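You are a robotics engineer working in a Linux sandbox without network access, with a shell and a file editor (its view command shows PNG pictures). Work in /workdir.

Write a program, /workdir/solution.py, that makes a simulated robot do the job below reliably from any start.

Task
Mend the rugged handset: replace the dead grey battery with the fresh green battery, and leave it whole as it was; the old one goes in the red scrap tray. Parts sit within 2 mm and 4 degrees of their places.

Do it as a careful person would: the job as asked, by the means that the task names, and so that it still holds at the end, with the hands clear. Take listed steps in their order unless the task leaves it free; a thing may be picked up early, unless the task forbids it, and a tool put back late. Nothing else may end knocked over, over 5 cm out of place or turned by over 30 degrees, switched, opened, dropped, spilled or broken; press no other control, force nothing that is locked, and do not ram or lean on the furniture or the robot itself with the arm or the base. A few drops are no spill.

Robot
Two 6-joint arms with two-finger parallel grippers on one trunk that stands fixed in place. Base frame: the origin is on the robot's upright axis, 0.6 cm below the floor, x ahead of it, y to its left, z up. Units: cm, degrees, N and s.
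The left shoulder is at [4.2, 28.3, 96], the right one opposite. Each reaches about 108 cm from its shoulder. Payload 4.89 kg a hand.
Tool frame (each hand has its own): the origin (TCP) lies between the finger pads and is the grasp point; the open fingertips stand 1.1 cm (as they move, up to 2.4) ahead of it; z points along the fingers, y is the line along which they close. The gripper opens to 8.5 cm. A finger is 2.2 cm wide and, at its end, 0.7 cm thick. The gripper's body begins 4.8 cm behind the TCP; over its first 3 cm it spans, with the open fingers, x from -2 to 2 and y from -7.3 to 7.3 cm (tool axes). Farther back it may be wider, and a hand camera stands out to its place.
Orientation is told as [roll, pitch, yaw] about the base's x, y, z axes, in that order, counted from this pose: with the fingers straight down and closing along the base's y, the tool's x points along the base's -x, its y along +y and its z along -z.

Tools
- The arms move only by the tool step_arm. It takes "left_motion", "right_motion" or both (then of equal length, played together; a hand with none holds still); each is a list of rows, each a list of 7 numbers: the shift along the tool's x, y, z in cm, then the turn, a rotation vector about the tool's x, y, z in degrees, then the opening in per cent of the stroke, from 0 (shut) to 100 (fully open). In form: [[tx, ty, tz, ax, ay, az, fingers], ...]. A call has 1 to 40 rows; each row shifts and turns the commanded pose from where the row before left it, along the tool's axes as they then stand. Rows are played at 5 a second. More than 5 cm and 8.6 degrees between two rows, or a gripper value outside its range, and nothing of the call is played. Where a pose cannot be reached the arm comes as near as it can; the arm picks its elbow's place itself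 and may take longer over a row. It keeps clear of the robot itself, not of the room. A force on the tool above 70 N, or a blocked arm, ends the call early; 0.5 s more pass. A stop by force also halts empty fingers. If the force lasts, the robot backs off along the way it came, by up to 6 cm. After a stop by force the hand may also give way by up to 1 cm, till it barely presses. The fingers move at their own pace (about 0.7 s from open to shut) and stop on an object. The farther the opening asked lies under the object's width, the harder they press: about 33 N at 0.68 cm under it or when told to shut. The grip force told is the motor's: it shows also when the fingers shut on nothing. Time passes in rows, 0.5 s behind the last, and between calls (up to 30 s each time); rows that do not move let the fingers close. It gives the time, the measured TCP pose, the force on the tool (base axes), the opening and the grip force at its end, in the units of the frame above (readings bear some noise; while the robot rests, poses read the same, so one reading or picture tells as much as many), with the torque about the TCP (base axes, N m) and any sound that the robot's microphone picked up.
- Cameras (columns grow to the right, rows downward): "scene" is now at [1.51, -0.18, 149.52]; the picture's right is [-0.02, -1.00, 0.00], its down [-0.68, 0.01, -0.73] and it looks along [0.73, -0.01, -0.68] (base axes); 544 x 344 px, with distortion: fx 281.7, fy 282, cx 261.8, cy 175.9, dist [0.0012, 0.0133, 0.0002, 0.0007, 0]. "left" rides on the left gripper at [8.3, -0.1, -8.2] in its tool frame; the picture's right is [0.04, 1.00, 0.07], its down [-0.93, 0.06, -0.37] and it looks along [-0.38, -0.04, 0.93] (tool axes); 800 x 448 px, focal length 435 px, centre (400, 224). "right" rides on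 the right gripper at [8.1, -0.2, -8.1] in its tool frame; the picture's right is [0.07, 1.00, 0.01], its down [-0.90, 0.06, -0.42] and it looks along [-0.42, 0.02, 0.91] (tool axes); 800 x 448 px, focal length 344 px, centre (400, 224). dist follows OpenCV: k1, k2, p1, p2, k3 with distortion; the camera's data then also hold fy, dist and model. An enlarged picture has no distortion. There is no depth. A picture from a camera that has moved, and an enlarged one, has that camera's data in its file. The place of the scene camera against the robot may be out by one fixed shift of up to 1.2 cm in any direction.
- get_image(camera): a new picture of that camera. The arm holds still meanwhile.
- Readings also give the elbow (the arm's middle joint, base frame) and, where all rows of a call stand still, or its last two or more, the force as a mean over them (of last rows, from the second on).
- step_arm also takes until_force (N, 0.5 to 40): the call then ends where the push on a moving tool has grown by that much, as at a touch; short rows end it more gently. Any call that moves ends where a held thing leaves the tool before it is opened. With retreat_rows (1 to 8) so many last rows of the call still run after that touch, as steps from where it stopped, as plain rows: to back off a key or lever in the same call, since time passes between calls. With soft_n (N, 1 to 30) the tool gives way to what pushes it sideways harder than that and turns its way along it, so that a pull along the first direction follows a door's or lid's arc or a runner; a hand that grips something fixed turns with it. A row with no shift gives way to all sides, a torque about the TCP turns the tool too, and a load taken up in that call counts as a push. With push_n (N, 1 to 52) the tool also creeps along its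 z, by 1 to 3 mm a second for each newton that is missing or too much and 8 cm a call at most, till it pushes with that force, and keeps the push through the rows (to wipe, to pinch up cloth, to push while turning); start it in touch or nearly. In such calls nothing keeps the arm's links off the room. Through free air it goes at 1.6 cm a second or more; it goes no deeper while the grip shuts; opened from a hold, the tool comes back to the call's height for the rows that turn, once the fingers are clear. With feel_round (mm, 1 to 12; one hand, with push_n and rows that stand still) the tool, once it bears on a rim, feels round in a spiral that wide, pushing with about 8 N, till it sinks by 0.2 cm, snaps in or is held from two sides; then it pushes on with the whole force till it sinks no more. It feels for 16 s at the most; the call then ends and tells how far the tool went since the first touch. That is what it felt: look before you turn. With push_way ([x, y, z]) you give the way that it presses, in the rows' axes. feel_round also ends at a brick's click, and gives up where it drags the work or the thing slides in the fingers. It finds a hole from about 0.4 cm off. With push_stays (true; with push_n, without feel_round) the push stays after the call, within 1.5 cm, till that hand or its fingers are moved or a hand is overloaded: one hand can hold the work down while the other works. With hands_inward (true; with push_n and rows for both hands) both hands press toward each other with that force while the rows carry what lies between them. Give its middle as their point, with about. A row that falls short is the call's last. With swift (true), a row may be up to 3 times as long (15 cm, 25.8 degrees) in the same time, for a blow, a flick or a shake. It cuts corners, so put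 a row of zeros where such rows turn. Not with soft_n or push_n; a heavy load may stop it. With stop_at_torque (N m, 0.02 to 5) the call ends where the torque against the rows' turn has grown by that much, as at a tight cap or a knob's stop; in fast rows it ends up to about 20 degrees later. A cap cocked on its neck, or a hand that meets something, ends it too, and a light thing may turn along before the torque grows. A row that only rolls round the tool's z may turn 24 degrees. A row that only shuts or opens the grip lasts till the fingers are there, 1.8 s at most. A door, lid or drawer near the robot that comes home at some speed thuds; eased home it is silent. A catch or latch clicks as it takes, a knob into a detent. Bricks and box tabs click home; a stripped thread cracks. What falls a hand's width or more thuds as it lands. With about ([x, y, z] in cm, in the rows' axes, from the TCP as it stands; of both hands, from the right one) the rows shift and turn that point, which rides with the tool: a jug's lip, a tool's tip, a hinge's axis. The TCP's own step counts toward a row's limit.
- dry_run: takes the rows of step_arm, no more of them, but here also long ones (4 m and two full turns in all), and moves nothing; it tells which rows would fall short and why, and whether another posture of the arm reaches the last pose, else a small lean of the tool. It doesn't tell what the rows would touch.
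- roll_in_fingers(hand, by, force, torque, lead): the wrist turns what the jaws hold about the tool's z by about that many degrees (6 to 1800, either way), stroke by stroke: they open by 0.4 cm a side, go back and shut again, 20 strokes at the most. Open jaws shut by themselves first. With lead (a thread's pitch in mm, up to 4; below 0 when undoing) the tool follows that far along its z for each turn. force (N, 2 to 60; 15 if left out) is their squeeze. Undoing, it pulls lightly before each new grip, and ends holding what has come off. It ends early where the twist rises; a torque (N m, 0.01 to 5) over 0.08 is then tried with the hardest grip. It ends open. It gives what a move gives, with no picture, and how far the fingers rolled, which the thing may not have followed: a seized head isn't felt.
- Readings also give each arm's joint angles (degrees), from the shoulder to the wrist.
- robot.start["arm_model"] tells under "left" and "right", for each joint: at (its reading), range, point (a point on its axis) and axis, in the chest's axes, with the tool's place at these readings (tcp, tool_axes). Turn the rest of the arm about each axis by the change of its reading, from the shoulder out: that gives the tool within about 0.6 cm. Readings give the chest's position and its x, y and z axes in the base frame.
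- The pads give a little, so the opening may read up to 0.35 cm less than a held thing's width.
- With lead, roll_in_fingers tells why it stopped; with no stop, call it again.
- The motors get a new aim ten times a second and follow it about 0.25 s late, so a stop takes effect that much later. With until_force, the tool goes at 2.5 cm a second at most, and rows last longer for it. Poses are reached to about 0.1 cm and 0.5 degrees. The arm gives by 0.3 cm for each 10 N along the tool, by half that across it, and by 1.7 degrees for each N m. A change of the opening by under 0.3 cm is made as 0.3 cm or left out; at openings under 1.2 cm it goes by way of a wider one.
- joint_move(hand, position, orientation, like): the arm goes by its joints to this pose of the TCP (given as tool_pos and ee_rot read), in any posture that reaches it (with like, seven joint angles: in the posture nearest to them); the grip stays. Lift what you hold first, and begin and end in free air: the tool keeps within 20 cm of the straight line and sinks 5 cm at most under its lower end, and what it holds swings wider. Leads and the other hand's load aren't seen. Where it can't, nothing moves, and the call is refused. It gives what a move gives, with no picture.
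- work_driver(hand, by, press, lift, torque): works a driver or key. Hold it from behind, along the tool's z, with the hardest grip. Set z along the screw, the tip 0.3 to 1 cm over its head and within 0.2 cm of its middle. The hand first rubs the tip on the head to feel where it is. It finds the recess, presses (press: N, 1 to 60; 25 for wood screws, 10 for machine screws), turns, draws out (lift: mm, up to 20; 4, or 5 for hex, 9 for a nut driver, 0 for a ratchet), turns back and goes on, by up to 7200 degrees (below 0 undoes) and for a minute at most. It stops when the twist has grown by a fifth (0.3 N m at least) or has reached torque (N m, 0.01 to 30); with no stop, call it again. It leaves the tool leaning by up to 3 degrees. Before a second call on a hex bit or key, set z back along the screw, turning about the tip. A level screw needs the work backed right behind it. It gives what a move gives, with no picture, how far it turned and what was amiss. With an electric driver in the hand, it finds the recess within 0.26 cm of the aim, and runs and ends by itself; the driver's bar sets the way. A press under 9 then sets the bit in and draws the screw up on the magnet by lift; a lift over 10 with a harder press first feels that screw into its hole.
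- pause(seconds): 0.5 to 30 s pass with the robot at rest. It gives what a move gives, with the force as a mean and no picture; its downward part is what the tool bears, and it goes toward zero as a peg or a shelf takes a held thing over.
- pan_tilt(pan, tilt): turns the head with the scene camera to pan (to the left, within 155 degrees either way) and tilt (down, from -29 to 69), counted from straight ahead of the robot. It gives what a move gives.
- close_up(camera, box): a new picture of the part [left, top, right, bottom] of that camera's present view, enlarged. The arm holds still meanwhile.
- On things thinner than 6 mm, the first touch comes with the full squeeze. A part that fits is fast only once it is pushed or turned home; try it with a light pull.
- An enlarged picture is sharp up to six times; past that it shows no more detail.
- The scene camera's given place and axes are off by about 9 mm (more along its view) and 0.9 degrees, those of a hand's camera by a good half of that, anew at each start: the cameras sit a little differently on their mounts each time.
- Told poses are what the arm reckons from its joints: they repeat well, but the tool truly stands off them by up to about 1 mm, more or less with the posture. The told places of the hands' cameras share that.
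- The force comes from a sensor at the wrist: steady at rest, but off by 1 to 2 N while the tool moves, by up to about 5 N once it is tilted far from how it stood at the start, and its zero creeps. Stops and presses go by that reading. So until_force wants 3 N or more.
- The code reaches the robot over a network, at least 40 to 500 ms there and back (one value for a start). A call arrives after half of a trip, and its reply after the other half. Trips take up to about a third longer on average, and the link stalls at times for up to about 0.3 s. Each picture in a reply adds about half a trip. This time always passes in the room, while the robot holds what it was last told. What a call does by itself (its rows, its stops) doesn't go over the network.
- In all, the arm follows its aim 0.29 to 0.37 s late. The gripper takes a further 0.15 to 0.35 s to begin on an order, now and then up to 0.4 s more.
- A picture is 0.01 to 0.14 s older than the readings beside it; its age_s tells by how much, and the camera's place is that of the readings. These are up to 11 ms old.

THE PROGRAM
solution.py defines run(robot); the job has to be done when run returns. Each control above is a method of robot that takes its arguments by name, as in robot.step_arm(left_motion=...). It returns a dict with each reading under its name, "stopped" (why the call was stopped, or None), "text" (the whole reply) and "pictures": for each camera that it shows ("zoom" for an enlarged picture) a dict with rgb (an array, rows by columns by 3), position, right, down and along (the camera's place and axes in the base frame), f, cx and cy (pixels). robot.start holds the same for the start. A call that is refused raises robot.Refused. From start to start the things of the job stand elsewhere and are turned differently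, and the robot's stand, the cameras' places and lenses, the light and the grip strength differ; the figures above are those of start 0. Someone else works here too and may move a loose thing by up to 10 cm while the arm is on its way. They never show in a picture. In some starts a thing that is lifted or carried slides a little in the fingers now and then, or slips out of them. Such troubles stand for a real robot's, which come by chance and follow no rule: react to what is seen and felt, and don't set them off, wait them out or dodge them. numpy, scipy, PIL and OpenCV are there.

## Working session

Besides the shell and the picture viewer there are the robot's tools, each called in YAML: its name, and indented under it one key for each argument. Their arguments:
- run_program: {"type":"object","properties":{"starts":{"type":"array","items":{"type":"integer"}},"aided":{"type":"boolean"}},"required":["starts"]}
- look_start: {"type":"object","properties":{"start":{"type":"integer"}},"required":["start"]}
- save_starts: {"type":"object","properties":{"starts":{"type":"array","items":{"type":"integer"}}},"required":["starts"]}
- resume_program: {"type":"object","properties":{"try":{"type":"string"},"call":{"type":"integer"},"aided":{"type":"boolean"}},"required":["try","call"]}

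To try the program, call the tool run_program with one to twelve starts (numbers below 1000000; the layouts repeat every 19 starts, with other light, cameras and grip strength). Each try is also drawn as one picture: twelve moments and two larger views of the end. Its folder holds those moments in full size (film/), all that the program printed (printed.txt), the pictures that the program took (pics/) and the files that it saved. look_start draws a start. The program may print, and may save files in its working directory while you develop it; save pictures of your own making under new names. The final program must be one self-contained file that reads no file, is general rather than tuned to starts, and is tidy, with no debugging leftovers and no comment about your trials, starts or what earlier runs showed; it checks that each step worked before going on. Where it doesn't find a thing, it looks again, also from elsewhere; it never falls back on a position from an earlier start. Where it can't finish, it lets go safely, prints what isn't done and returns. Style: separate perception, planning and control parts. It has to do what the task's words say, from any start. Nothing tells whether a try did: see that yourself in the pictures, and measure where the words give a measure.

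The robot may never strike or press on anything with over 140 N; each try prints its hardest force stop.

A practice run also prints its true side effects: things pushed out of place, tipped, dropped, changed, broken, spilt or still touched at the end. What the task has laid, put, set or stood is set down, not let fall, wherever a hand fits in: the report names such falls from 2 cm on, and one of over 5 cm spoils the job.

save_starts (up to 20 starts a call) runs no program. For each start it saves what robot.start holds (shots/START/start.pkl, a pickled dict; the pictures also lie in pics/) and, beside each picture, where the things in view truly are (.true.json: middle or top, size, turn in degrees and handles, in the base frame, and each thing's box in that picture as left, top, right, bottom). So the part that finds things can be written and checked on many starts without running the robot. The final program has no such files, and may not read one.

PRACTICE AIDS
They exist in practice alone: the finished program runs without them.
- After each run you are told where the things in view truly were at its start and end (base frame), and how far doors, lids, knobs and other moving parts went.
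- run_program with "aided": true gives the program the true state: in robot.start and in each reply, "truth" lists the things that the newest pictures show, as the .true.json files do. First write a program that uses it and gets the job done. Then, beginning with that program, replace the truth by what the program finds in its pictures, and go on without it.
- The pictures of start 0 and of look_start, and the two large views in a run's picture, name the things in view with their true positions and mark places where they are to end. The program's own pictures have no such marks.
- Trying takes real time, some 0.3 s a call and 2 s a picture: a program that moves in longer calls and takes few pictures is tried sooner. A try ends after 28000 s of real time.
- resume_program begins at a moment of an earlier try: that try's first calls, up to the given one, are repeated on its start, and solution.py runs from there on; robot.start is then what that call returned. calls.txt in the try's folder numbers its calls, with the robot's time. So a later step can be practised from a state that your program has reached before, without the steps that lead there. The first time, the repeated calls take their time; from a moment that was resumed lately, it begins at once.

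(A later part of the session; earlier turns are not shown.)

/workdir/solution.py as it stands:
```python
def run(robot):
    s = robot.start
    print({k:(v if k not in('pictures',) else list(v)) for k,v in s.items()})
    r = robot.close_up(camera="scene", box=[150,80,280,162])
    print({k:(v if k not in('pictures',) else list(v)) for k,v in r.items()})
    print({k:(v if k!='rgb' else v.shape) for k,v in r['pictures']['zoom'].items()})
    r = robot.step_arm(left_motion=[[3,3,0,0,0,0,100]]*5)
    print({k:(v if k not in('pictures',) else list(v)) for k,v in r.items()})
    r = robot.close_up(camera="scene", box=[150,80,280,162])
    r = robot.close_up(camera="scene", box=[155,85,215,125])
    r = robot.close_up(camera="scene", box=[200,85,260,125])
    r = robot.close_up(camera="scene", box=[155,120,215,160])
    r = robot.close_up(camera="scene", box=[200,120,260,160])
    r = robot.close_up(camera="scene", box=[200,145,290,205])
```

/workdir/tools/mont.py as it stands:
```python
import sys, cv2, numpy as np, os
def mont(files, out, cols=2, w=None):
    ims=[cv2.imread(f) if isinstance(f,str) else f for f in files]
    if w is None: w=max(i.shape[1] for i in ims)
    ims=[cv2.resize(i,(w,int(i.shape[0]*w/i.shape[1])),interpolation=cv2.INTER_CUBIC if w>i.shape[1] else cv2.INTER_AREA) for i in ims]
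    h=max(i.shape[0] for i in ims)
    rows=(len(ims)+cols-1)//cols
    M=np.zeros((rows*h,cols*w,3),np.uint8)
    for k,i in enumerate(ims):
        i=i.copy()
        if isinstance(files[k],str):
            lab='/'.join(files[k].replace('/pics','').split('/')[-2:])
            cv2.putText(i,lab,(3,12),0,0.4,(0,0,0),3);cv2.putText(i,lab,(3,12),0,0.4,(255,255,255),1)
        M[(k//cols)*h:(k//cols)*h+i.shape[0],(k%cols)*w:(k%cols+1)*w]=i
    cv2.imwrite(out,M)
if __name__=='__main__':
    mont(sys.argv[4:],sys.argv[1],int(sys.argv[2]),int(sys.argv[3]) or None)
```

View /workdir/tmp/m.png

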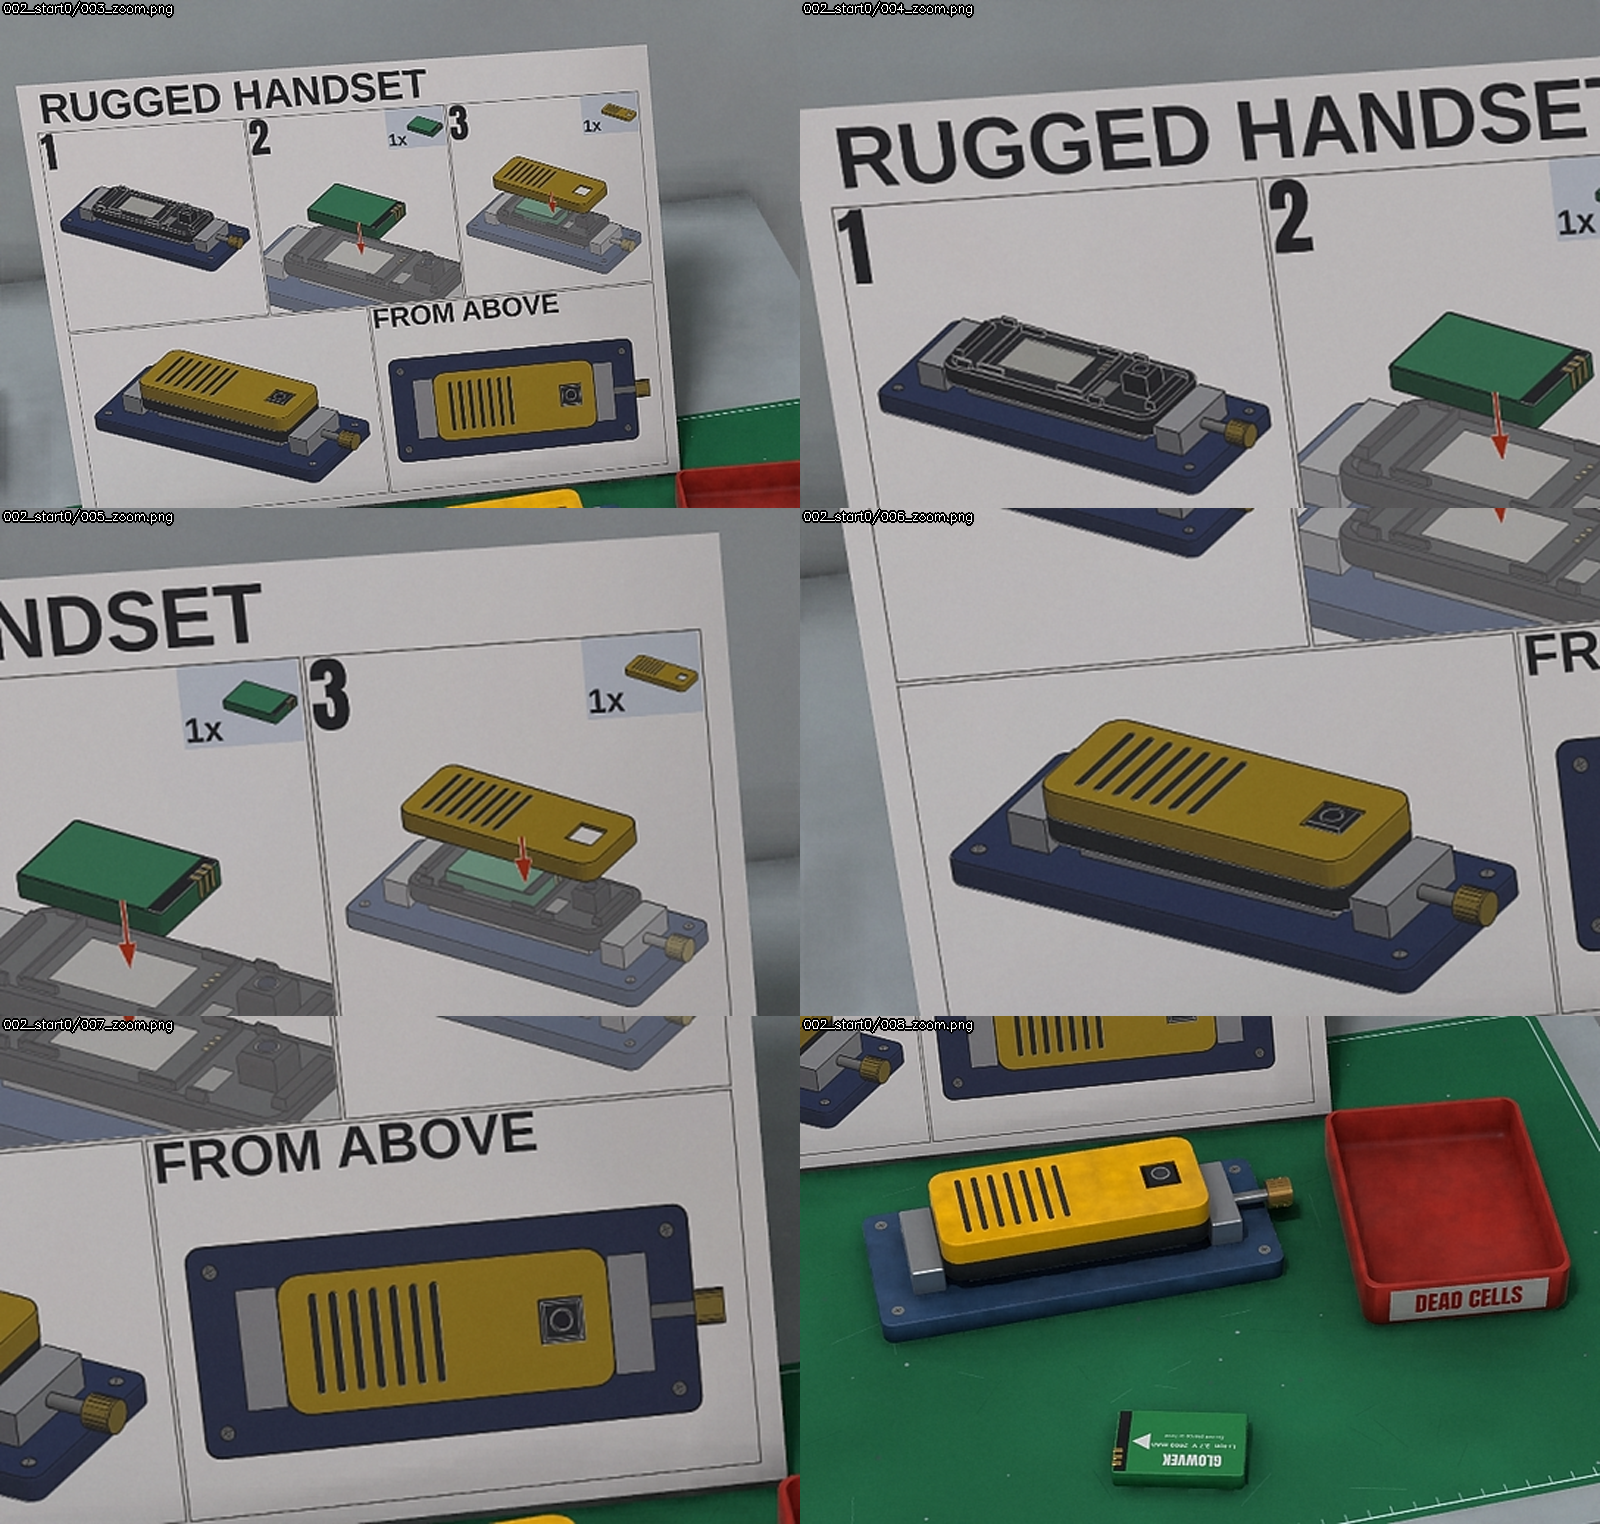

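```bash
cd /workdir; python3 tools/mont.py tmp/m.png 4 500 $(for i in $(seq 0 19); do echo shots/$i/pics/000_scene.png; done)
python3 - <<'EOF'
import json,pickle
for i in range(20):
    s=pickle.load(open(f'shots/{i}/start.pkl','rb'))
    T={}
    for c in ('scene','left','right'):
        for t in json.load(open(f'shots/{i}/pics/000_{c}.true.json'))['things']: T[t['name']]=t
    print(i,s['left_tool_pos'],s['left_ee_rot'],s['right_tool_pos'],s['right_ee_rot'],s['head pan, tilt'],s['chest position'],[ (s['pictures'][c]['f'],s['pictures'][c]['rgb'].shape, 'dist' in s['pictures'][c]) for c in ('scene','left','right')])
    for n,t in T.items():
        if n!='cell tray': print('    ',n,t.get('centre'),t.get('size'),t.get('yaw'),t.get('tilt'),t.get('foot_top_z'))
EOF
```

```text
0 [56.99, 21.82, 107.78] [0.0, 0.0, 0.0] [61.98, -25.91, 103.06] [0.0, 0.0, 0.0] [-1.1, 42.9] [0.0, -0.0, 95.99] [(281.7, (344, 544, 3), True), (435.2, (448, 800, 3), False), (344.3, (448, 800, 3), False)]
     fresh green battery [71.6, 4.0, 75.0] [5.5, 3.7, 0.9] 88.0 0 [74.6, 75.5]
     yellow battery cover [84.3, 9.4, 78.1] [12.2, 5.2, 1.1] -76.0 0 [77.6, 78.7]
     blue lead [68.1, 40.2, 74.8] None None None None
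     red scrap tray [86.3, -7.8, 75.9] [9.5, 12.8, 2.6] -82.0 0 [74.6, 77.2]
1 [67.72, 37.45, 107.48] [0.0, -0.1, -0.1] [62.77, -24.09, 106.72] [0.0, 0.0, 0.0] [-3.2, 56.2] [0.01, -0.0, 96.0] [(251.1, (344, 544, 3), True), (398.0, (448, 800, 3), False), (371.7, (448, 800, 3), False)]
     fresh green battery [40.3, 14.3, 74.5] [5.9, 3.9, 0.9] -176.0 0 [74.0, 75.0]
     yellow battery cover [56.1, 9.5, 77.8] [12.9, 5.5, 1.2] -77.0 0 [77.2, 78.4]
     leaflet [75.8, 21.1, 87.0] [41.2, 18.9, 26.0] -81.0 0 [74.0, 100.1]
     red scrap tray [59.7, -8.2, 75.3] [9.7, 12.1, 2.5] -88.0 0 [74.0, 76.5]
     blue plug [54.0, 47.5, 74.7] [1.3, 1.3, 4.6] -60.0 90 [74.0, 75.3]
     blue lead [42.5, 47.4, 74.2] None None None None
     white plug [48.4, 59.3, 74.5] [1.7, 1.0, 4.6] -97.0 90 [74.0, 75.0]
2 [53.46, 16.92, 100.38] [0.0, 0.0, 0.0] [52.77, -27.58, 106.11] [0.0, 0.0, 0.0] [3.1, 60.7] [-0.01, 0.0, 95.99] [(222.3, (344, 544, 3), True), (402.9, (448, 800, 3), False), (352.8, (448, 800, 3), False)]
     fresh green battery [44.9, 18.3, 75.0] [6.3, 4.2, 1.0] -116.0 0 [74.5, 75.5]
     yellow battery cover [41.9, -4.0, 78.5] [13.8, 5.9, 1.3] -90.0 0 [77.8, 79.1]
     blue plug [49.3, 40.8, 75.1] [1.3, 1.3, 4.6] -51.0 90 [74.5, 75.8]
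     leaflet [66.6, -6.3, 87.1] [39.9, 18.3, 25.2] -83.0 0 [74.5, 99.7]
     red scrap tray [38.4, -24.4, 75.8] [9.5, 12.8, 2.5] -84.0 0 [74.5, 77.0]
     blue lead [35.1, 34.9, 74.7] None None None None
     white plug [48.2, 51.1, 75.0] [1.7, 1.0, 4.6] -93.0 90 [74.5, 75.5]
3 [68.77, 27.89, 101.4] [0.0, 0.0, 0.0] [51.94, -21.02, 109.16] [0.0, 0.0, 0.0] [-9.3, 50.7] [0.02, -0.01, 95.99] [(223.5, (344, 544, 3), True), (367.0, (448, 800, 3), False), (387.1, (448, 800, 3), False)]
     fresh green battery [89.5, 9.2, 74.2] [6.2, 4.2, 1.0] 26.0 0 [73.7, 74.7]
     yellow battery cover [73.1, -0.3, 77.7] [13.7, 5.8, 1.2] -148.0 0 [77.1, 78.3]
     red scrap tray [56.0, -9.5, 75.0] [9.2, 12.0, 2.5] -162.0 0 [73.8, 76.2]
     leaflet [88.0, -24.5, 87.2] [42.6, 19.5, 26.9] -151.0 0 [73.7, 100.7]
4 [65.97, 33.17, 102.59] [0.0, 0.0, -0.1] [65.66, -22.43, 102.06] [0.0, 0.0, 0.0] [-1.4, 58.1] [-0.02, 0.02, 95.99] [(231.3, (344, 544, 3), True), (383.7, (448, 800, 3), False), (426.8, (448, 800, 3), False)]
     fresh green battery [51.6, -1.1, 75.1] [5.9, 3.9, 0.9] 29.0 0 [74.7, 75.6]
     yellow battery cover [42.4, 5.1, 78.4] [13.0, 5.5, 1.2] -89.0 0 [77.8, 79.0]
     leaflet [70.6, 10.6, 88.5] [43.9, 20.1, 27.8] -95.0 0 [74.7, 102.4]
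     blue plug [43.7, 44.7, 75.3] [1.3, 1.3, 4.6] -88.0 90 [74.7, 76.0]
     red scrap tray [40.4, -16.4, 75.9] [9.4, 12.9, 2.4] -94.0 0 [74.7, 77.1]
     white plug [48.3, 57.2, 75.2] [1.7, 1.0, 4.6] -89.0 90 [74.7, 75.7]
     blue lead [37.4, 39.3, 74.9] None None None None
5 [50.83, 23.64, 109.71] [0.0, 0.0, 0.0] [53.86, -15.6, 106.12] [0.0, 0.0, 0.0] [-0.7, 50.3] [0.02, -0.01, 96.02] [(272.8, (344, 544, 3), True), (351.2, (448, 800, 3), False), (384.6, (448, 800, 3), False)]
     fresh green battery [63.5, 18.7, 74.8] [6.4, 4.3, 1.0] 125.0 0 [74.3, 75.3]
     yellow battery cover [64.8, 1.8, 78.3] [14.0, 6.0, 1.3] -104.0 0 [77.7, 79.0]
     red scrap tray [56.5, -17.8, 75.5] [9.6, 12.7, 2.5] -93.0 0 [74.3, 76.8]
     blue plug [75.5, 36.0, 74.9] [1.3, 1.3, 4.6] -98.0 90 [74.3, 75.6]
     blue lead [70.6, 43.5, 74.6] None None None None
     leaflet [89.6, 0.2, 87.9] [43.1, 19.7, 27.2] -99.0 0 [74.3, 101.5]
6 [66.18, 34.53, 101.54] [0.0, 0.0, 0.0] [64.09, -29.04, 102.62] [0.0, 0.0, 0.0] [-9.0, 50.8] [0.02, -0.0, 95.99] [(249.5, (344, 544, 3), True), (391.0, (448, 800, 3), False), (424.8, (448, 800, 3), False)]
     fresh green battery [67.9, 17.8, 73.6] [6.1, 4.0, 1.0] 15.0 0 [73.1, 74.1]
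     yellow battery cover [64.2, 1.5, 77.0] [13.3, 5.7, 1.2] -84.0 0 [76.4, 77.6]
     blue plug [68.7, 40.5, 73.8] [1.3, 1.3, 4.6] -101.0 88 [73.1, 74.6]
     blue lead [55.9, 40.3, 73.5] None None None None
     white plug [57.9, 53.4, 73.6] [1.7, 1.0, 4.6] -57.0 90 [73.1, 74.1]
     red scrap tray [66.1, -17.3, 74.4] [9.6, 12.3, 2.5] -70.0 0 [73.1, 75.7]
     white lead [51.5, 45.2, 73.4] None None None None
     leaflet [86.5, 9.1, 85.5] [39.1, 17.9, 24.7] -75.0 0 [73.2, 97.8]
7 [60.72, 1.26, 100.26] [0.0, 0.0, 0.0] [57.08, -56.84, 100.28] [0.0, 0.0, 0.0] [-12.7, 58.1] [-0.0, -0.01, 96.0] [(303.5, (344, 544, 3), True), (392.4, (448, 800, 3), False), (355.0, (448, 800, 3), False)]
     fresh green battery [36.0, -17.3, 75.2] [6.0, 4.0, 0.9] 87.0 0 [74.7, 75.7]
     yellow battery cover [44.5, -7.2, 78.5] [13.2, 5.6, 1.2] -89.0 0 [77.9, 79.2]
     leaflet [68.5, -4.3, 87.5] [40.3, 18.5, 25.4] -77.0 0 [74.7, 100.2]
     blue plug [54.5, 31.5, 75.4] [1.3, 1.3, 4.6] -106.0 90 [74.7, 76.0]
     red scrap tray [40.8, -26.6, 76.0] [9.7, 12.1, 2.5] -79.0 0 [74.7, 77.2]
     blue lead [42.5, 31.9, 74.9] None None None None
8 [56.12, 36.3, 104.01] [0.1, 0.1, 0.0] [57.4, -22.65, 102.43] [0.0, 0.0, 0.0] [4.0, 57.7] [0.02, 0.0, 95.99] [(277.0, (344, 544, 3), True), (385.4, (448, 800, 3), False), (355.0, (448, 800, 3), False)]
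     fresh green battery [33.1, 14.3, 75.3] [5.9, 3.9, 0.9] -74.0 0 [74.8, 75.8]
     yellow battery cover [49.3, 7.4, 78.6] [12.9, 5.5, 1.2] -80.0 0 [78.0, 79.1]
     red scrap tray [49.9, -14.4, 76.1] [9.7, 12.6, 2.5] -91.0 0 [74.8, 77.3]
     blue plug [46.6, 48.6, 75.5] [1.3, 1.3, 4.6] -133.0 90 [74.8, 76.2]
     blue lead [40.4, 41.9, 75.0] None None None None
     white plug [41.4, 59.5, 75.3] [1.7, 1.0, 4.6] -62.0 90 [74.8, 75.8]
     leaflet [71.0, 7.5, 87.2] [39.2, 18.0, 24.8] -97.0 0 [74.8, 99.6]
     white lead [34.6, 52.9, 75.0] None None None None
9 [52.94, 18.44, 108.88] [-0.1, 0.0, 0.1] [58.13, -31.91, 106.96] [0.0, 0.0, 0.1] [-9.6, 54.5] [0.01, -0.01, 96.0] [(222.9, (344, 544, 3), True), (428.2, (448, 800, 3), False), (375.2, (448, 800, 3), False)]
     fresh green battery [46.0, 15.9, 75.4] [5.8, 3.9, 0.9] 161.0 0 [75.0, 75.9]
     yellow battery cover [56.2, -10.3, 78.7] [12.8, 5.4, 1.2] -97.0 0 [78.1, 79.2]
     red scrap tray [53.6, -29.3, 76.2] [9.4, 12.7, 2.4] -78.0 0 [75.0, 77.4]
     blue lead [54.5, 23.5, 75.2] None None None None
     blue plug [66.1, 26.0, 75.6] [1.3, 1.3, 4.6] -98.0 90 [75.0, 76.3]
     white lead [61.9, 34.1, 75.2] None None None None
     leaflet [76.8, -7.9, 88.1] [41.5, 19.0, 26.2] -90.0 0 [75.0, 101.2]
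     white plug [70.7, 40.7, 75.5] [1.7, 1.0, 4.6] -30.0 90 [75.0, 76.0]
10 [52.88, 18.6, 108.88] [0.1, 0.0, 0.1] [69.79, -26.6, 101.73] [0.0, 0.0, 0.0] [-3.6, 52.1] [0.0, -0.0, 96.0] [(245.0, (344, 544, 3), True), (372.8, (448, 800, 3), False), (420.8, (448, 800, 3), False)]
     fresh green battery [53.5, 26.1, 74.4] [5.8, 3.8, 0.9] -59.0 0 [74.0, 74.9]
     yellow battery cover [58.3, -4.3, 77.6] [12.7, 5.4, 1.2] -86.0 0 [77.0, 78.2]
     red scrap tray [58.5, -25.3, 75.2] [9.6, 12.3, 2.5] -71.0 0 [74.0, 76.4]
     leaflet [79.4, 3.1, 88.3] [45.3, 20.8, 28.6] -84.0 0 [74.0, 102.6]
     blue plug [61.7, 36.6, 74.6] [1.3, 1.3, 4.6] -86.0 90 [74.0, 75.3]
     blue lead [48.8, 33.6, 74.2] None None None None
     white plug [61.6, 38.8, 74.5] [1.7, 1.0, 4.6] -100.0 90 [74.0, 75.0]
     white lead [49.6, 40.1, 74.2] None None None None
11 [55.83, 22.57, 102.82] [0.0, 0.0, 0.0] [53.69, -16.14, 108.81] [0.0, 0.0, 0.0] [-2.8, 51.2] [-0.01, 0.01, 96.0] [(245.5, (344, 544, 3), True), (395.7, (448, 800, 3), False), (374.5, (448, 800, 3), False)]
     fresh green battery [76.3, 6.2, 75.4] [6.3, 4.2, 1.0] 94.0 0 [74.9, 75.9]
     yellow battery cover [62.2, 6.0, 78.9] [13.9, 5.9, 1.3] -131.0 0 [78.3, 79.6]
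     red scrap tray [49.6, -6.2, 76.2] [9.9, 12.3, 2.5] -137.0 0 [74.9, 77.4]
     blue lead [77.2, 37.4, 75.1] None None None None
     blue plug [87.5, 35.0, 75.6] [1.3, 1.3, 4.6] 178.0 90 [74.9, 76.3]
     leaflet [88.1, -8.4, 89.0] [44.8, 20.5, 28.3] -129.0 0 [74.9, 103.2]
12 [62.91, 31.13, 102.91] [0.0, 0.1, 0.0] [52.66, -19.27, 109.22] [0.0, 0.0, 0.0] [-1.9, 50.8] [-0.01, 0.0, 96.0] [(257.5, (344, 544, 3), True), (362.8, (448, 800, 3), False), (429.6, (448, 800, 3), False)]
     fresh green battery [51.1, 16.2, 74.8] [6.0, 4.0, 0.9] -17.0 0 [74.3, 75.3]
     yellow battery cover [65.2, 3.4, 78.1] [13.1, 5.6, 1.2] -75.0 0 [77.5, 78.7]
     blue plug [60.9, 41.9, 75.0] [1.3, 1.3, 4.6] -88.0 90 [74.3, 75.6]
     blue lead [49.6, 33.6, 74.5] None None None None
     white plug [55.6, 55.2, 74.8] [1.7, 1.0, 4.6] -86.0 90 [74.3, 75.3]
     leaflet [86.9, 16.0, 87.2] [40.6, 18.6, 25.7] -84.0 0 [74.3, 100.0]
     white lead [49.9, 47.8, 74.5] None None None None
     red scrap tray [66.4, -17.8, 75.6] [9.7, 12.6, 2.5] -81.0 0 [74.3, 76.8]
13 [60.88, 15.98, 101.96] [0.0, -0.1, 0.0] [64.77, -44.2, 101.7] [0.0, 0.0, 0.0] [-18.0, 53.4] [-0.01, 0.01, 96.0] [(255.1, (344, 544, 3), True), (413.4, (448, 800, 3), False), (352.3, (448, 800, 3), False)]
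     fresh green battery [64.5, -11.4, 74.2] [5.9, 4.0, 0.9] 63.0 0 [73.7, 74.6]
     yellow battery cover [57.5, -3.9, 77.5] [13.1, 5.5, 1.2] -100.0 0 [76.9, 78.1]
     blue lead [61.8, 29.7, 73.9] None None None None
     blue plug [75.5, 35.4, 74.3] [1.3, 1.3, 4.6] -80.0 90 [73.7, 75.0]
     leaflet [80.9, -7.6, 87.0] [42.2, 19.3, 26.6] -99.0 0 [73.7, 100.3]
     red scrap tray [50.7, -23.4, 74.9] [9.6, 12.6, 2.4] -110.0 0 [73.7, 76.1]
     white plug [72.5, 46.3, 74.2] [1.7, 1.0, 4.6] -100.0 90 [73.7, 74.7]
     white lead [61.3, 45.7, 73.9] None None None None
14 [64.88, 31.08, 102.57] [0.0, -0.1, 0.0] [62.62, -30.66, 103.23] [0.0, 0.0, 0.0] [7.0, 56.0] [0.01, 0.01, 96.01] [(239.2, (344, 544, 3), True), (383.8, (448, 800, 3), False), (406.8, (448, 800, 3), False)]
     fresh green battery [67.8, 11.6, 74.8] [6.0, 4.0, 0.9] -93.0 0 [74.3, 75.3]
     yellow battery cover [61.7, -1.4, 78.2] [13.2, 5.6, 1.2] -146.0 0 [77.5, 78.8]
     leaflet [78.3, -23.1, 88.6] [45.1, 20.7, 28.5] -150.0 0 [74.3, 102.8]
     red scrap tray [45.9, -11.1, 75.6] [9.5, 12.4, 2.6] -139.0 0 [74.3, 76.9]
     blue lead [92.6, 28.0, 74.6] None None None None
     blue plug [91.5, 12.7, 75.0] [1.3, 1.3, 4.6] -175.0 90 [74.3, 75.6]
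15 [55.77, 5.31, 106.32] [0.0, 0.0, 0.0] [57.51, -47.76, 100.73] [0.0, 0.0, 0.0] [-15.6, 57.2] [-0.01, 0.01, 95.98] [(241.0, (344, 544, 3), True), (417.7, (448, 800, 3), False), (348.3, (448, 800, 3), False)]
     fresh green battery [52.5, 6.0, 73.7] [6.3, 4.2, 1.0] 70.0 0 [73.2, 74.2]
     yellow battery cover [45.0, -11.6, 77.3] [14.0, 5.9, 1.3] -95.0 0 [76.6, 77.9]
     leaflet [68.7, -17.1, 86.8] [42.9, 19.7, 27.1] -90.0 0 [73.2, 100.4]
     red scrap tray [40.1, -29.3, 74.5] [9.7, 12.5, 2.5] -101.0 0 [73.2, 75.7]
     blue plug [58.6, 31.0, 73.9] [1.3, 1.3, 4.6] -64.0 90 [73.2, 74.5]
     blue lead [46.8, 26.0, 73.4] None None None None
     white plug [49.4, 34.4, 73.7] [1.7, 1.0, 4.6] -116.0 90 [73.2, 74.2]
16 [47.34, 36.67, 107.83] [0.0, 0.0, 0.0] [55.98, 2.55, 101.17] [0.0, 0.0, 0.0] [20.0, 54.7] [-0.01, -0.0, 96.01] [(282.5, (344, 544, 3), True), (414.8, (448, 800, 3), False), (430.3, (448, 800, 3), False)]
     fresh green battery [48.8, 39.2, 73.5] [5.7, 3.8, 0.9] -55.0 0 [73.0, 73.9]
     yellow battery cover [51.2, 19.2, 76.7] [12.6, 5.3, 1.1] -79.0 0 [76.1, 77.2]
     red scrap tray [54.4, -1.4, 74.3] [9.7, 12.6, 2.5] -68.0 0 [73.0, 75.5]
     leaflet [74.0, 24.9, 87.1] [44.6, 20.4, 28.2] -94.0 0 [73.0, 101.2]
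     blue plug [55.2, 56.5, 73.7] [1.3, 1.3, 4.6] -104.0 90 [73.0, 74.3]
     blue lead [41.6, 55.3, 73.2] None None None None
     white plug [43.8, 63.7, 73.5] [1.7, 1.0, 4.6] -107.0 90 [73.0, 74.0]
17 [67.52, 31.33, 104.0] [0.1, 0.0, -0.1] [67.68, -32.69, 102.09] [0.0, 0.0, 0.0] [-2.9, 53.9] [0.01, -0.0, 96.01] [(268.4, (344, 544, 3), True), (354.0, (448, 800, 3), False), (364.9, (448, 800, 3), False)]
     fresh green battery [71.6, 19.7, 75.0] [6.5, 4.3, 1.0] -171.0 0 [74.5, 75.5]
     yellow battery cover [57.3, -4.1, 78.6] [14.3, 6.1, 1.3] -129.0 0 [78.0, 79.3]
     blue lead [75.4, 28.3, 74.7] None None None None
     leaflet [81.8, -14.0, 87.4] [40.9, 18.8, 25.8] -130.0 0 [74.5, 100.3]
     blue plug [84.9, 16.2, 75.1] [1.3, 1.3, 4.6] -137.0 90 [74.5, 75.8]
     white lead [86.4, 36.9, 74.7] None None None None
     white plug [97.6, 32.4, 75.0] [1.7, 1.0, 4.6] -135.0 90 [74.5, 75.5]
     red scrap tray [42.4, -17.8, 75.7] [9.9, 12.8, 2.4] -117.0 0 [74.5, 76.9]
18 [51.98, 21.01, 109.65] [0.0, 0.1, 0.0] [64.67, -23.44, 101.19] [0.0, 0.0, 0.0] [3.2, 47.6] [0.0, -0.01, 95.99] [(230.2, (344, 544, 3), True), (419.0, (448, 800, 3), False), (412.7, (448, 800, 3), False)]
     fresh green battery [59.0, 7.8, 74.5] [6.4, 4.3, 1.0] 83.0 0 [74.0, 75.0]
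     yellow battery cover [73.2, 9.8, 78.0] [14.1, 6.0, 1.3] -93.0 0 [77.4, 78.7]
     red scrap tray [70.4, -8.7, 75.2] [9.7, 12.7, 2.5] -91.0 0 [74.0, 76.5]
19 [60.01, 28.02, 108.97] [0.0, 0.0, 0.0] [53.78, -15.51, 107.02] [0.0, 0.1, 0.1] [-2.9, 34.9] [0.0, 0.02, 95.99] [(249.9, (344, 544, 3), True), (396.1, (448, 800, 3), False), (398.6, (448, 800, 3), False)]
     fresh green battery [71.6, 4.0, 75.0] [5.5, 3.7, 0.9] 88.0 0 [74.6, 75.5]
     yellow battery cover [84.3, 9.4, 78.1] [12.2, 5.2, 1.1] -76.0 0 [77.6, 78.7]
     blue lead [68.1, 40.2, 74.8] None None None None
     blue plug [81.6, 43.5, 75.2] [1.3, 1.3, 4.6] -60.0 90 [74.6, 75.9]
     white lead [68.2, 55.5, 74.8] None None None None
```

View /workdir/tmp/m.png

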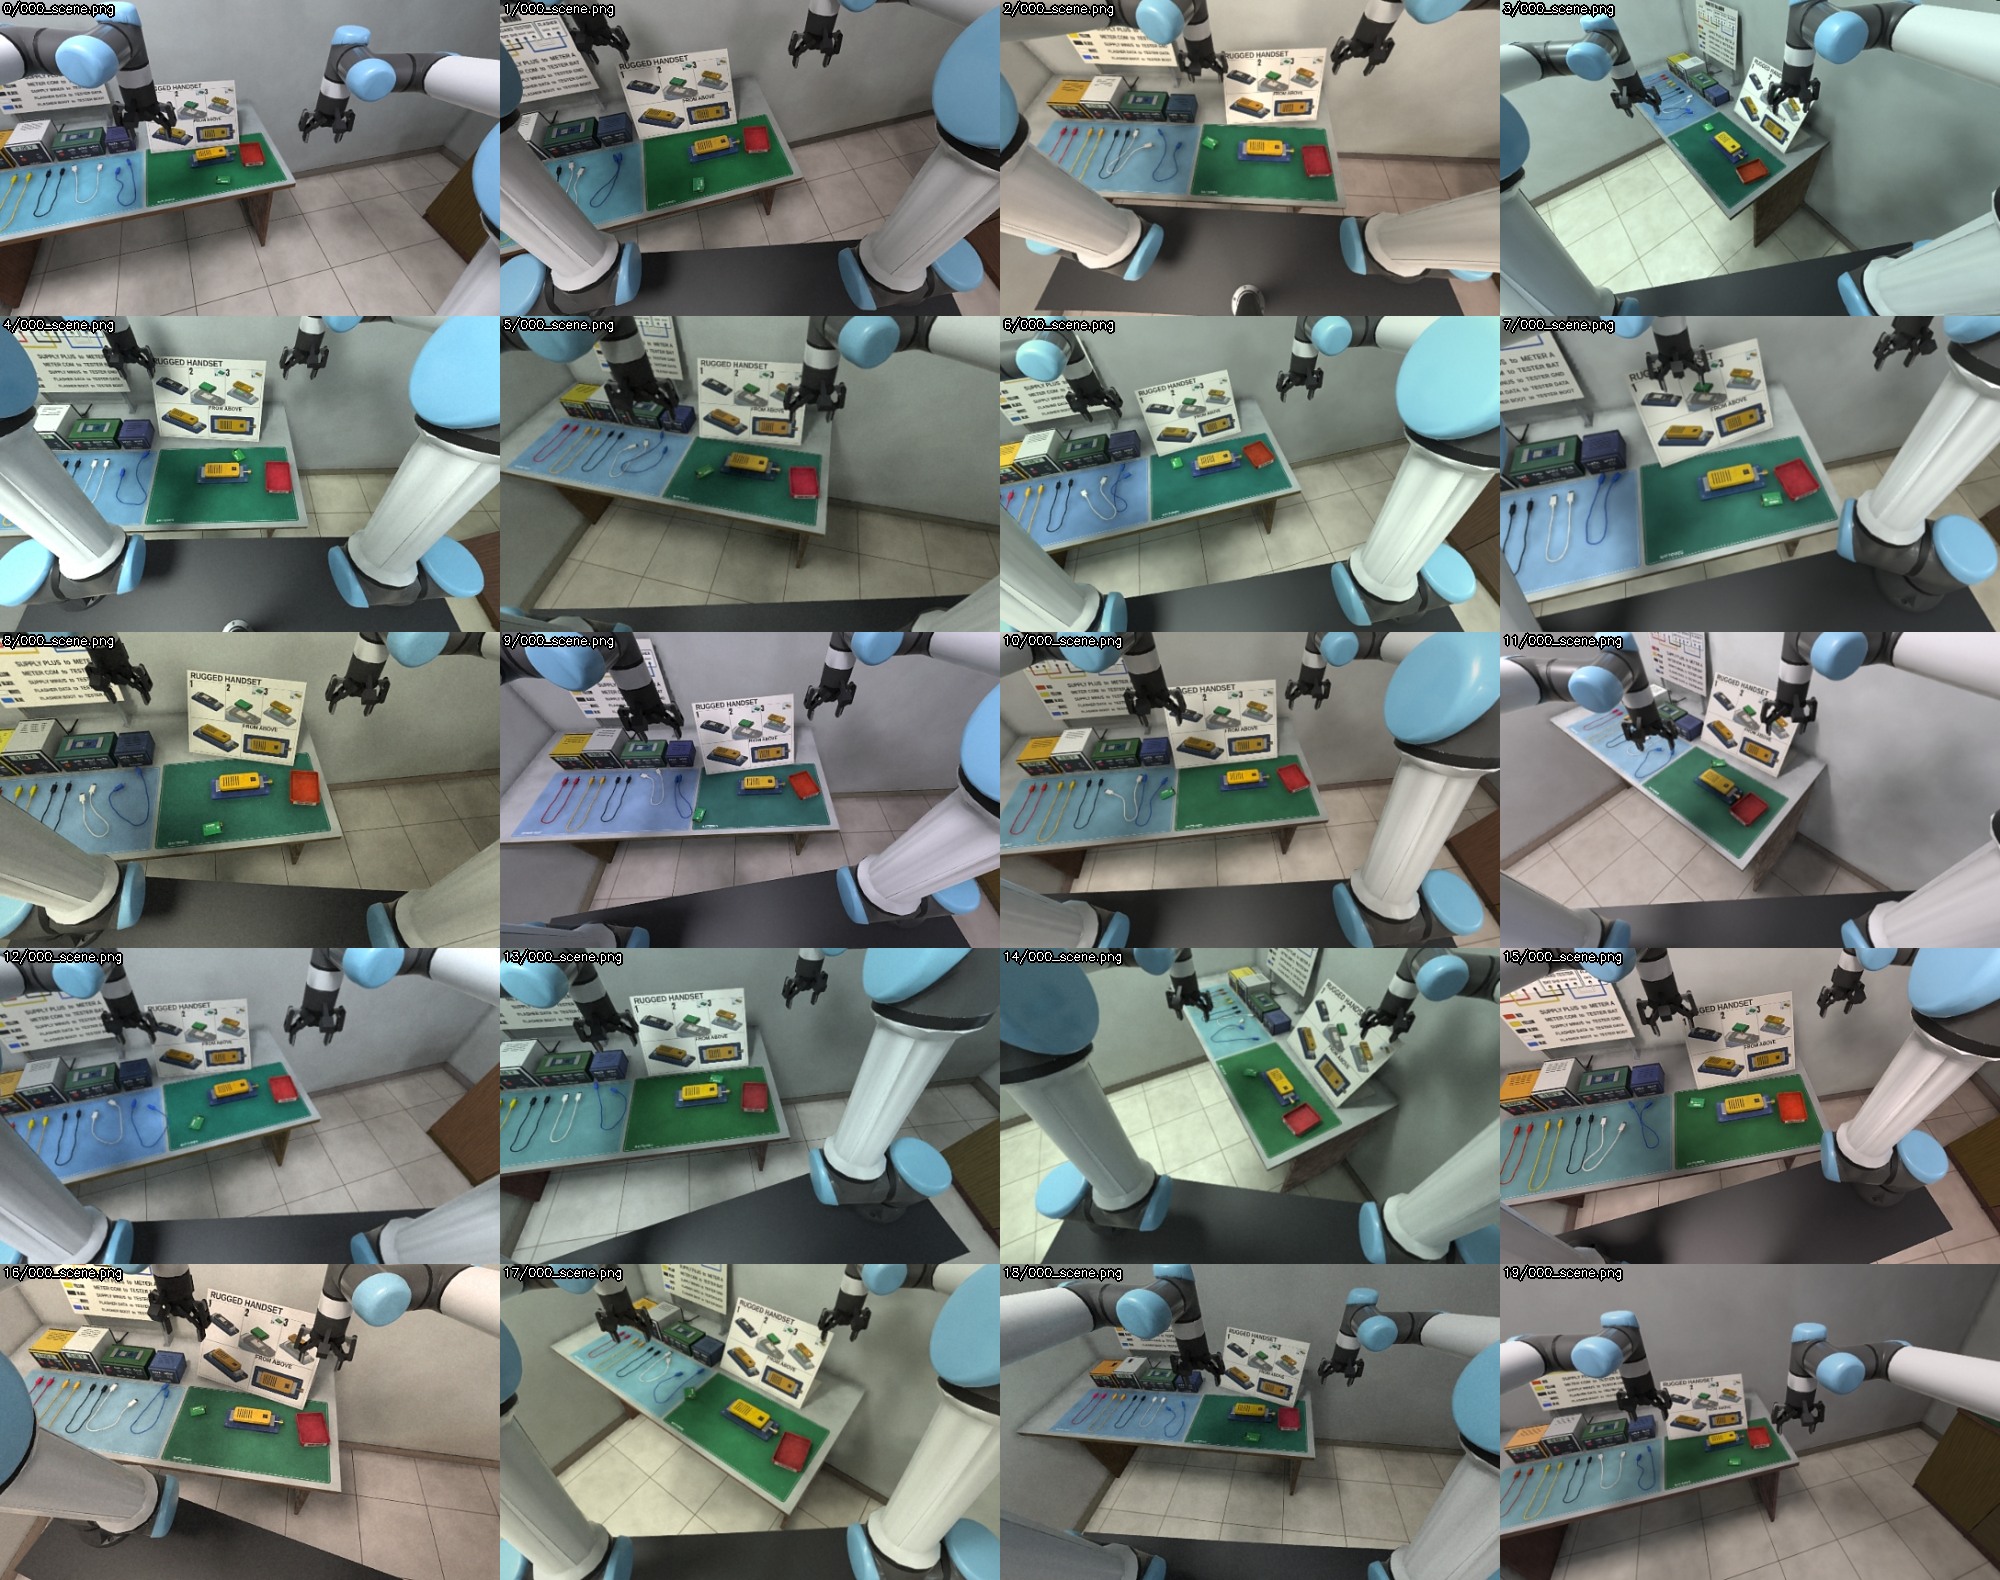

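```bash
cd /workdir; mkdir -p dev; cat > dev/lib0.py <<'EOF'
import numpy as np, cv2, pickle
from scipy.spatial.transform import Rotation as Rot
np.set_printoptions(precision=3, suppress=True, linewidth=160)
R0=np.diag([-1.,1,-1])
def Rz(a): return Rot.from_euler('z',a,degrees=True).as_matrix()
def down(yaw): return Rz(yaw)@R0
def tip(w): 
    return 1.1+ (np.sqrt(5.715**2-(w/2-0.49)**2)-4.30)*0.92
class Arm:
    def __init__(s,robot,hand):
        s.r=robot;s.h=hand;s.last=robot.start;s.g=100;s.log=[]
        if hand+'_tool_pos' not in s.last: s.last=robot.pause(seconds=0.5)
    @property
    def p(s): return np.array(s.last[s.h+'_tool_pos'])
    @property
    def R(s): return Rot.from_euler('xyz',s.last[s.h+'_ee_rot'],degrees=True).as_matrix()@R0
    def show(s,tag=''):
        l=s.last;h=s.h
        known=('time','left_','right_','chest','head','left joints','right joints')
        extra=[x for x in l['text'].split('\n') if not x.startswith(known)]
        print(tag,l['time'],l[h+'_tool_pos'],l[h+'_ee_rot'],'F',l[h+'_force'],'T',l[h+'_wrist_torque'],'w',l[h+'_gripper_width'],l[h+'_grasp_force'],l['stopped'],extra)
    def rows(s,rows,tag='',**k):
        s.last=s.r.step_arm(**{s.h+'_motion':[list(map(float,r)) for r in rows]},**k); s.show(tag); return s.last
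    def go(s,p,R=None,step=4.,rstep=8.,hold=0,tag='go',**k):
        R=s.R if R is None else R
        p0,Ra=s.p,s.R; d=np.array(p,float)-p0
        rv=Rot.from_matrix(Ra.T@R).as_rotvec(degrees=True)
        n=int(max(1,np.ceil(np.linalg.norm(d)/step),np.ceil(np.linalg.norm(rv)/rstep)))
        rows=[];Rc=Ra
        for i in range(n):
            rows.append([*(Rc.T@d/n),*(rv/n),s.g]); Rc=Rc@Rot.from_rotvec(rv/n,degrees=True).as_matrix()
        rows+=[[0]*6+[s.g]]*hold
        return s.rows(rows,tag,**k)
    def grip(s,w,n=2):
        s.g=float(np.clip(w/8.5*100,0,100)); return s.rows([[0]*6+[s.g]]*n,'grip')
    def pause(s,t=0.5):
        s.last=s.r.pause(seconds=t); s.show('pause')
    def pic(s,tag='',cam=None):
        r=s.r.get_image(camera=cam or s.h)
        if s.h+'_tool_pos' in r: s.last=r
        P=r['pictures'][cam or s.h]
        s.log.append((tag,{k:v for k,v in s.last.items() if k!='pictures'},P,r.get('truth')))
        return r
    def zoom(s,box,tag='',cam=None):
        r=s.r.close_up(camera=cam or s.h,box=box)
        s.log.append((tag,{k:v for k,v in s.last.items() if k!='pictures'},r['pictures']['zoom'],r.get('truth')))
        return r
    def save(s): pickle.dump(s.log,open('log_%s.pkl'%s.h,'wb'))
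def thing(r,name):
    for t in r['truth']:
        if t['name']==name: return t
EOF
cat > dev/e1.py <<'EOF'
def run(robot):
    a=Arm(robot,'left')
    c=thing(robot.start,'yellow battery cover'); print(c)
    C=np.array(c['centre']); top=c['foot_top_z'][1]; bot=c['foot_top_z'][0]; W=c['size'][1]
    yaw=c['yaw']+180
    R=down(yaw)
    a.go([C[0],C[1],104],R); a.pause(); a.pause()
    a.go([C[0],C[1],top+10],R); a.pause(); 
    r=a.pic('c10'); print(r['text'], r.keys())
    a.go([C[0],C[1],top+4],R,hold=2); a.pic('c4')
    a.zoom([250,100,550,268])
    a.grip(W+1.5)
    a.go([C[0],C[1],bot+0.2+tip(W)],R,step=1,until_force=8); a.pic('c0')
    a.grip(0,3); a.pic('g')
    for i in range(8):
        a.rows([[0,0,-0.2,0,0,0,0]],'pull')
    a.pic('pulled')
    a.rows([[0,0,-1,0,0,0,0]]*3,'up'); a.pic('up')
    a.rows([[0,0,-1,0,0,0,0]]*3,'up'); a.pic('up')
    P=np.array([44,-2,a.p[2]])
    a.go(P,R,step=2); 
    a.go([P[0],P[1],79],R,step=2)
    a.go([P[0],P[1],75],R,step=.3,until_force=5); a.pause(); a.pic('set')
    a.grip(W+2); a.go(a.p+[0,0,12]); a.pic('coveronmat')
    a.grip(8.5)
    a.go([C[0],C[1],top+10],R,hold=2); r=a.pic('o10'); print(r['truth'])
    a.go([C[0],C[1],top+4],R,hold=2); a.pic('o4')
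    a.zoom([250,100,550,268]);a.zoom([250,250,550,418])
    a.go([C[0]-5,C[1],top+8],down(yaw-90),hold=2); a.pic('side')
    a.go([C[0]+2,C[1],top+4],down(yaw-90),hold=2); a.pic('side')
    a.go([C[0]-10,C[1]+25,top+20],down(yaw-90),hold=2)
    a.zoom([200,130,270,175],cam='scene')
    a.save()
EOF
cat dev/lib0.py dev/e1.py > solution.py
```

```text
(no output)
```

run_program:
  starts: [1]
  aided: true

```text
start 1: the program ran to its end; ended at 64 s after 48 calls; force stops 0; side effects: none; picture: runs/003_start1/film.png
truly, at the start (base frame, cm): fresh green battery middle [40.3, 14.3, 74.5], turned -176.0 degrees; yellow battery cover middle [56.1, 9.5, 77.8], turned -77.0 degrees; cell tray top [59.7, -8.2, 74.4], turned -88.0 degrees; leaflet middle [75.8, 21.1, 87.0], turned -81.0 degrees; red scrap tray middle [59.7, -8.2, 75.3], turned -88.0 degrees; blue plug middle [54.4, 45.8, 74.7], turned -81.0 degrees; blue plug middle [54.0, 47.5, 74.7], turned -60.0 degrees; blue lead middle [42.5, 47.4, 74.2]; white plug middle [48.4, 59.3, 74.5], turned -97.0 degrees
truly, at the end (base frame, cm): fresh green battery middle [40.3, 14.3, 74.5], turned -176.0 degrees; yellow battery cover middle [44.0, -2.0, 74.6], turned -77.0 degrees; dead grey battery middle [55.9, 10.6, 77.6], turned -77.0 degrees; cell tray top [59.7, -8.2, 74.4], turned -88.0 degrees; blue lead middle [42.5, 47.4, 74.2]; blue plug middle [54.4, 45.8, 74.7], turned -81.0 degrees; blue plug middle [54.0, 47.5, 74.7], turned -60.0 degrees; white plug middle [48.4, 59.3, 74.5], turned -97.0 degrees; leaflet middle [75.8, 21.1, 87.0], turned -81.0 degrees; red scrap tray middle [59.7, -8.2, 75.3], turned -88.0 degrees; white lead middle [39.5, 60.4, 74.2]; white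 plug middle [51.6, 64.0, 74.5], turned -68.0 degrees
 hand): the force on the tool changed by as much as was asked; the commanded pose now lies on the row's line, as far along as the tool got ["stopped in row 12 (left hand): the force on the tool changed by as much as was asked; the commanded pose now lies on the row's line, as far along as the tool got"]
pause 42.3 [44.03, -2.05, 76.35] [-0.1, -0.2, 103.0] F [-0.1, -0.1, 1.1] T [-0.04, -0.03, 0.01] w 5.47 36.4 None []
grip 44.6 [44.03, -2.05, 76.35] [-0.1, -0.2, 103.0] F [0.1, 0.3, 0.1] T [-0.04, 0.03, 0.01] w 7.48 0.0 None []
go 46.1 [43.99, -2.04, 88.33] [-0.1, -0.2, 103.0] F [-0.3, 0.2, -0.2] T [-0.03, -0.02, -0.01] w 7.48 0.1 None []
grip 48.3 [43.98, -2.04, 88.32] [-0.1, -0.2, 103.0] F [-0.1, 0.2, -0.2] T [-0.02, 0.0, 0.0] w 8.48 0.0 None []
go 50.6 [56.13, 9.53, 88.36] [-0.1, -0.2, 103.0] F [-0.6, -0.1, -0.2] T [0.02, -0.08, 0.0] w 8.48 0.0 None []
[{'name': 'fresh green battery', 'centre': [40.3, 14.3, 74.5], 'size': [5.9, 3.9, 0.9], 'yaw': -176.0, 'tilt': 0, 'foot_top_z': [74.0, 75.0]}, {'name': 'yellow battery cover', 'centre': [44.0, -2.0, 74.6], 'size': [12.9, 5.5, 1.2], 'yaw': -77.0, 'tilt': 0, 'foot_top_z': [74.0, 75.2]}, {'name': 'dead grey battery', 'centre': [55.9, 10.6, 77.6], 'size': [5.9, 3.9, 0.9], 'yaw': -77.0, 'tilt': 0, 'foot_top_z': [77.2, 78.1]}, {'name': 'cell tray', 'top': [59.7, -8.2, 74.4], 'size': [9.1, 11.5], 'yaw': -88.0}, {'name': 'red scrap tray', 'centre': [59.7, -8.2, 75.3], 'size': [9.7, 12.1, 2.5], 'yaw': -88.0, 'tilt': 0, 'foot_top_z': [74.0, 76.5]}, {'name': 'leaflet', 'centre': [75.8, 21.1, 87.0], 'size': [41.2, 18.9, 26.0], 'yaw': -81.0, 'tilt': 0, 'foot_top_z': [74.0, 100.1]}, {'name': 'blue plug', 'centre': [54.4, 45.8, 74.7], 'size': [1.3, 1.3, 4.6], 'yaw': -81.0, 'tilt': 90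, 'foot_top_z': [74.0, 75.3]}, {'name': 'blue plug', 'centre': [54.0, 47.5, 74.7], 'size': [1.3, 1.3, 4.6], 'yaw': -60.0, 'tilt': 90, 'foot_top_z': [74.0, 75.3]}, {'name': 'blue lead', 'centre': [42.5, 47.4, 74.2], 'corners': [[34.1, 49.0, 74.2], [52.3, 45.5, 74.7], [52.1, 46.5, 74.7], [35.1, 51.8, 74.2]], 'top_z': 74.7}]
go 52.8 [56.08, 9.47, 82.44] [0.1, 0.2, 103.0] F [0.1, 0.2, 0.8] T [-0.03, 0.02, -0.01] w 8.48 0.0 None []
go 57.9 [51.1, 9.51, 86.42] [-0.1, -0.2, 13.2] F [-0.5, 0.1, -0.4] T [-0.01, -0.06, 0.0] w 8.48 0.0 None []
go 60.3 [58.12, 9.44, 82.35] [0.1, 0.2, 12.8] F [-1.0, 0.2, 0.0] T [-0.02, -0.13, 0.0] w 8.48 0.0 None []
go 63.9 [45.99, 34.5, 98.38] [0.1, 0.1, 12.8] F [0.0, -0.4, -0.2] T [0.06, -0.01, -0.01] w 8.48 0.0 None []
```

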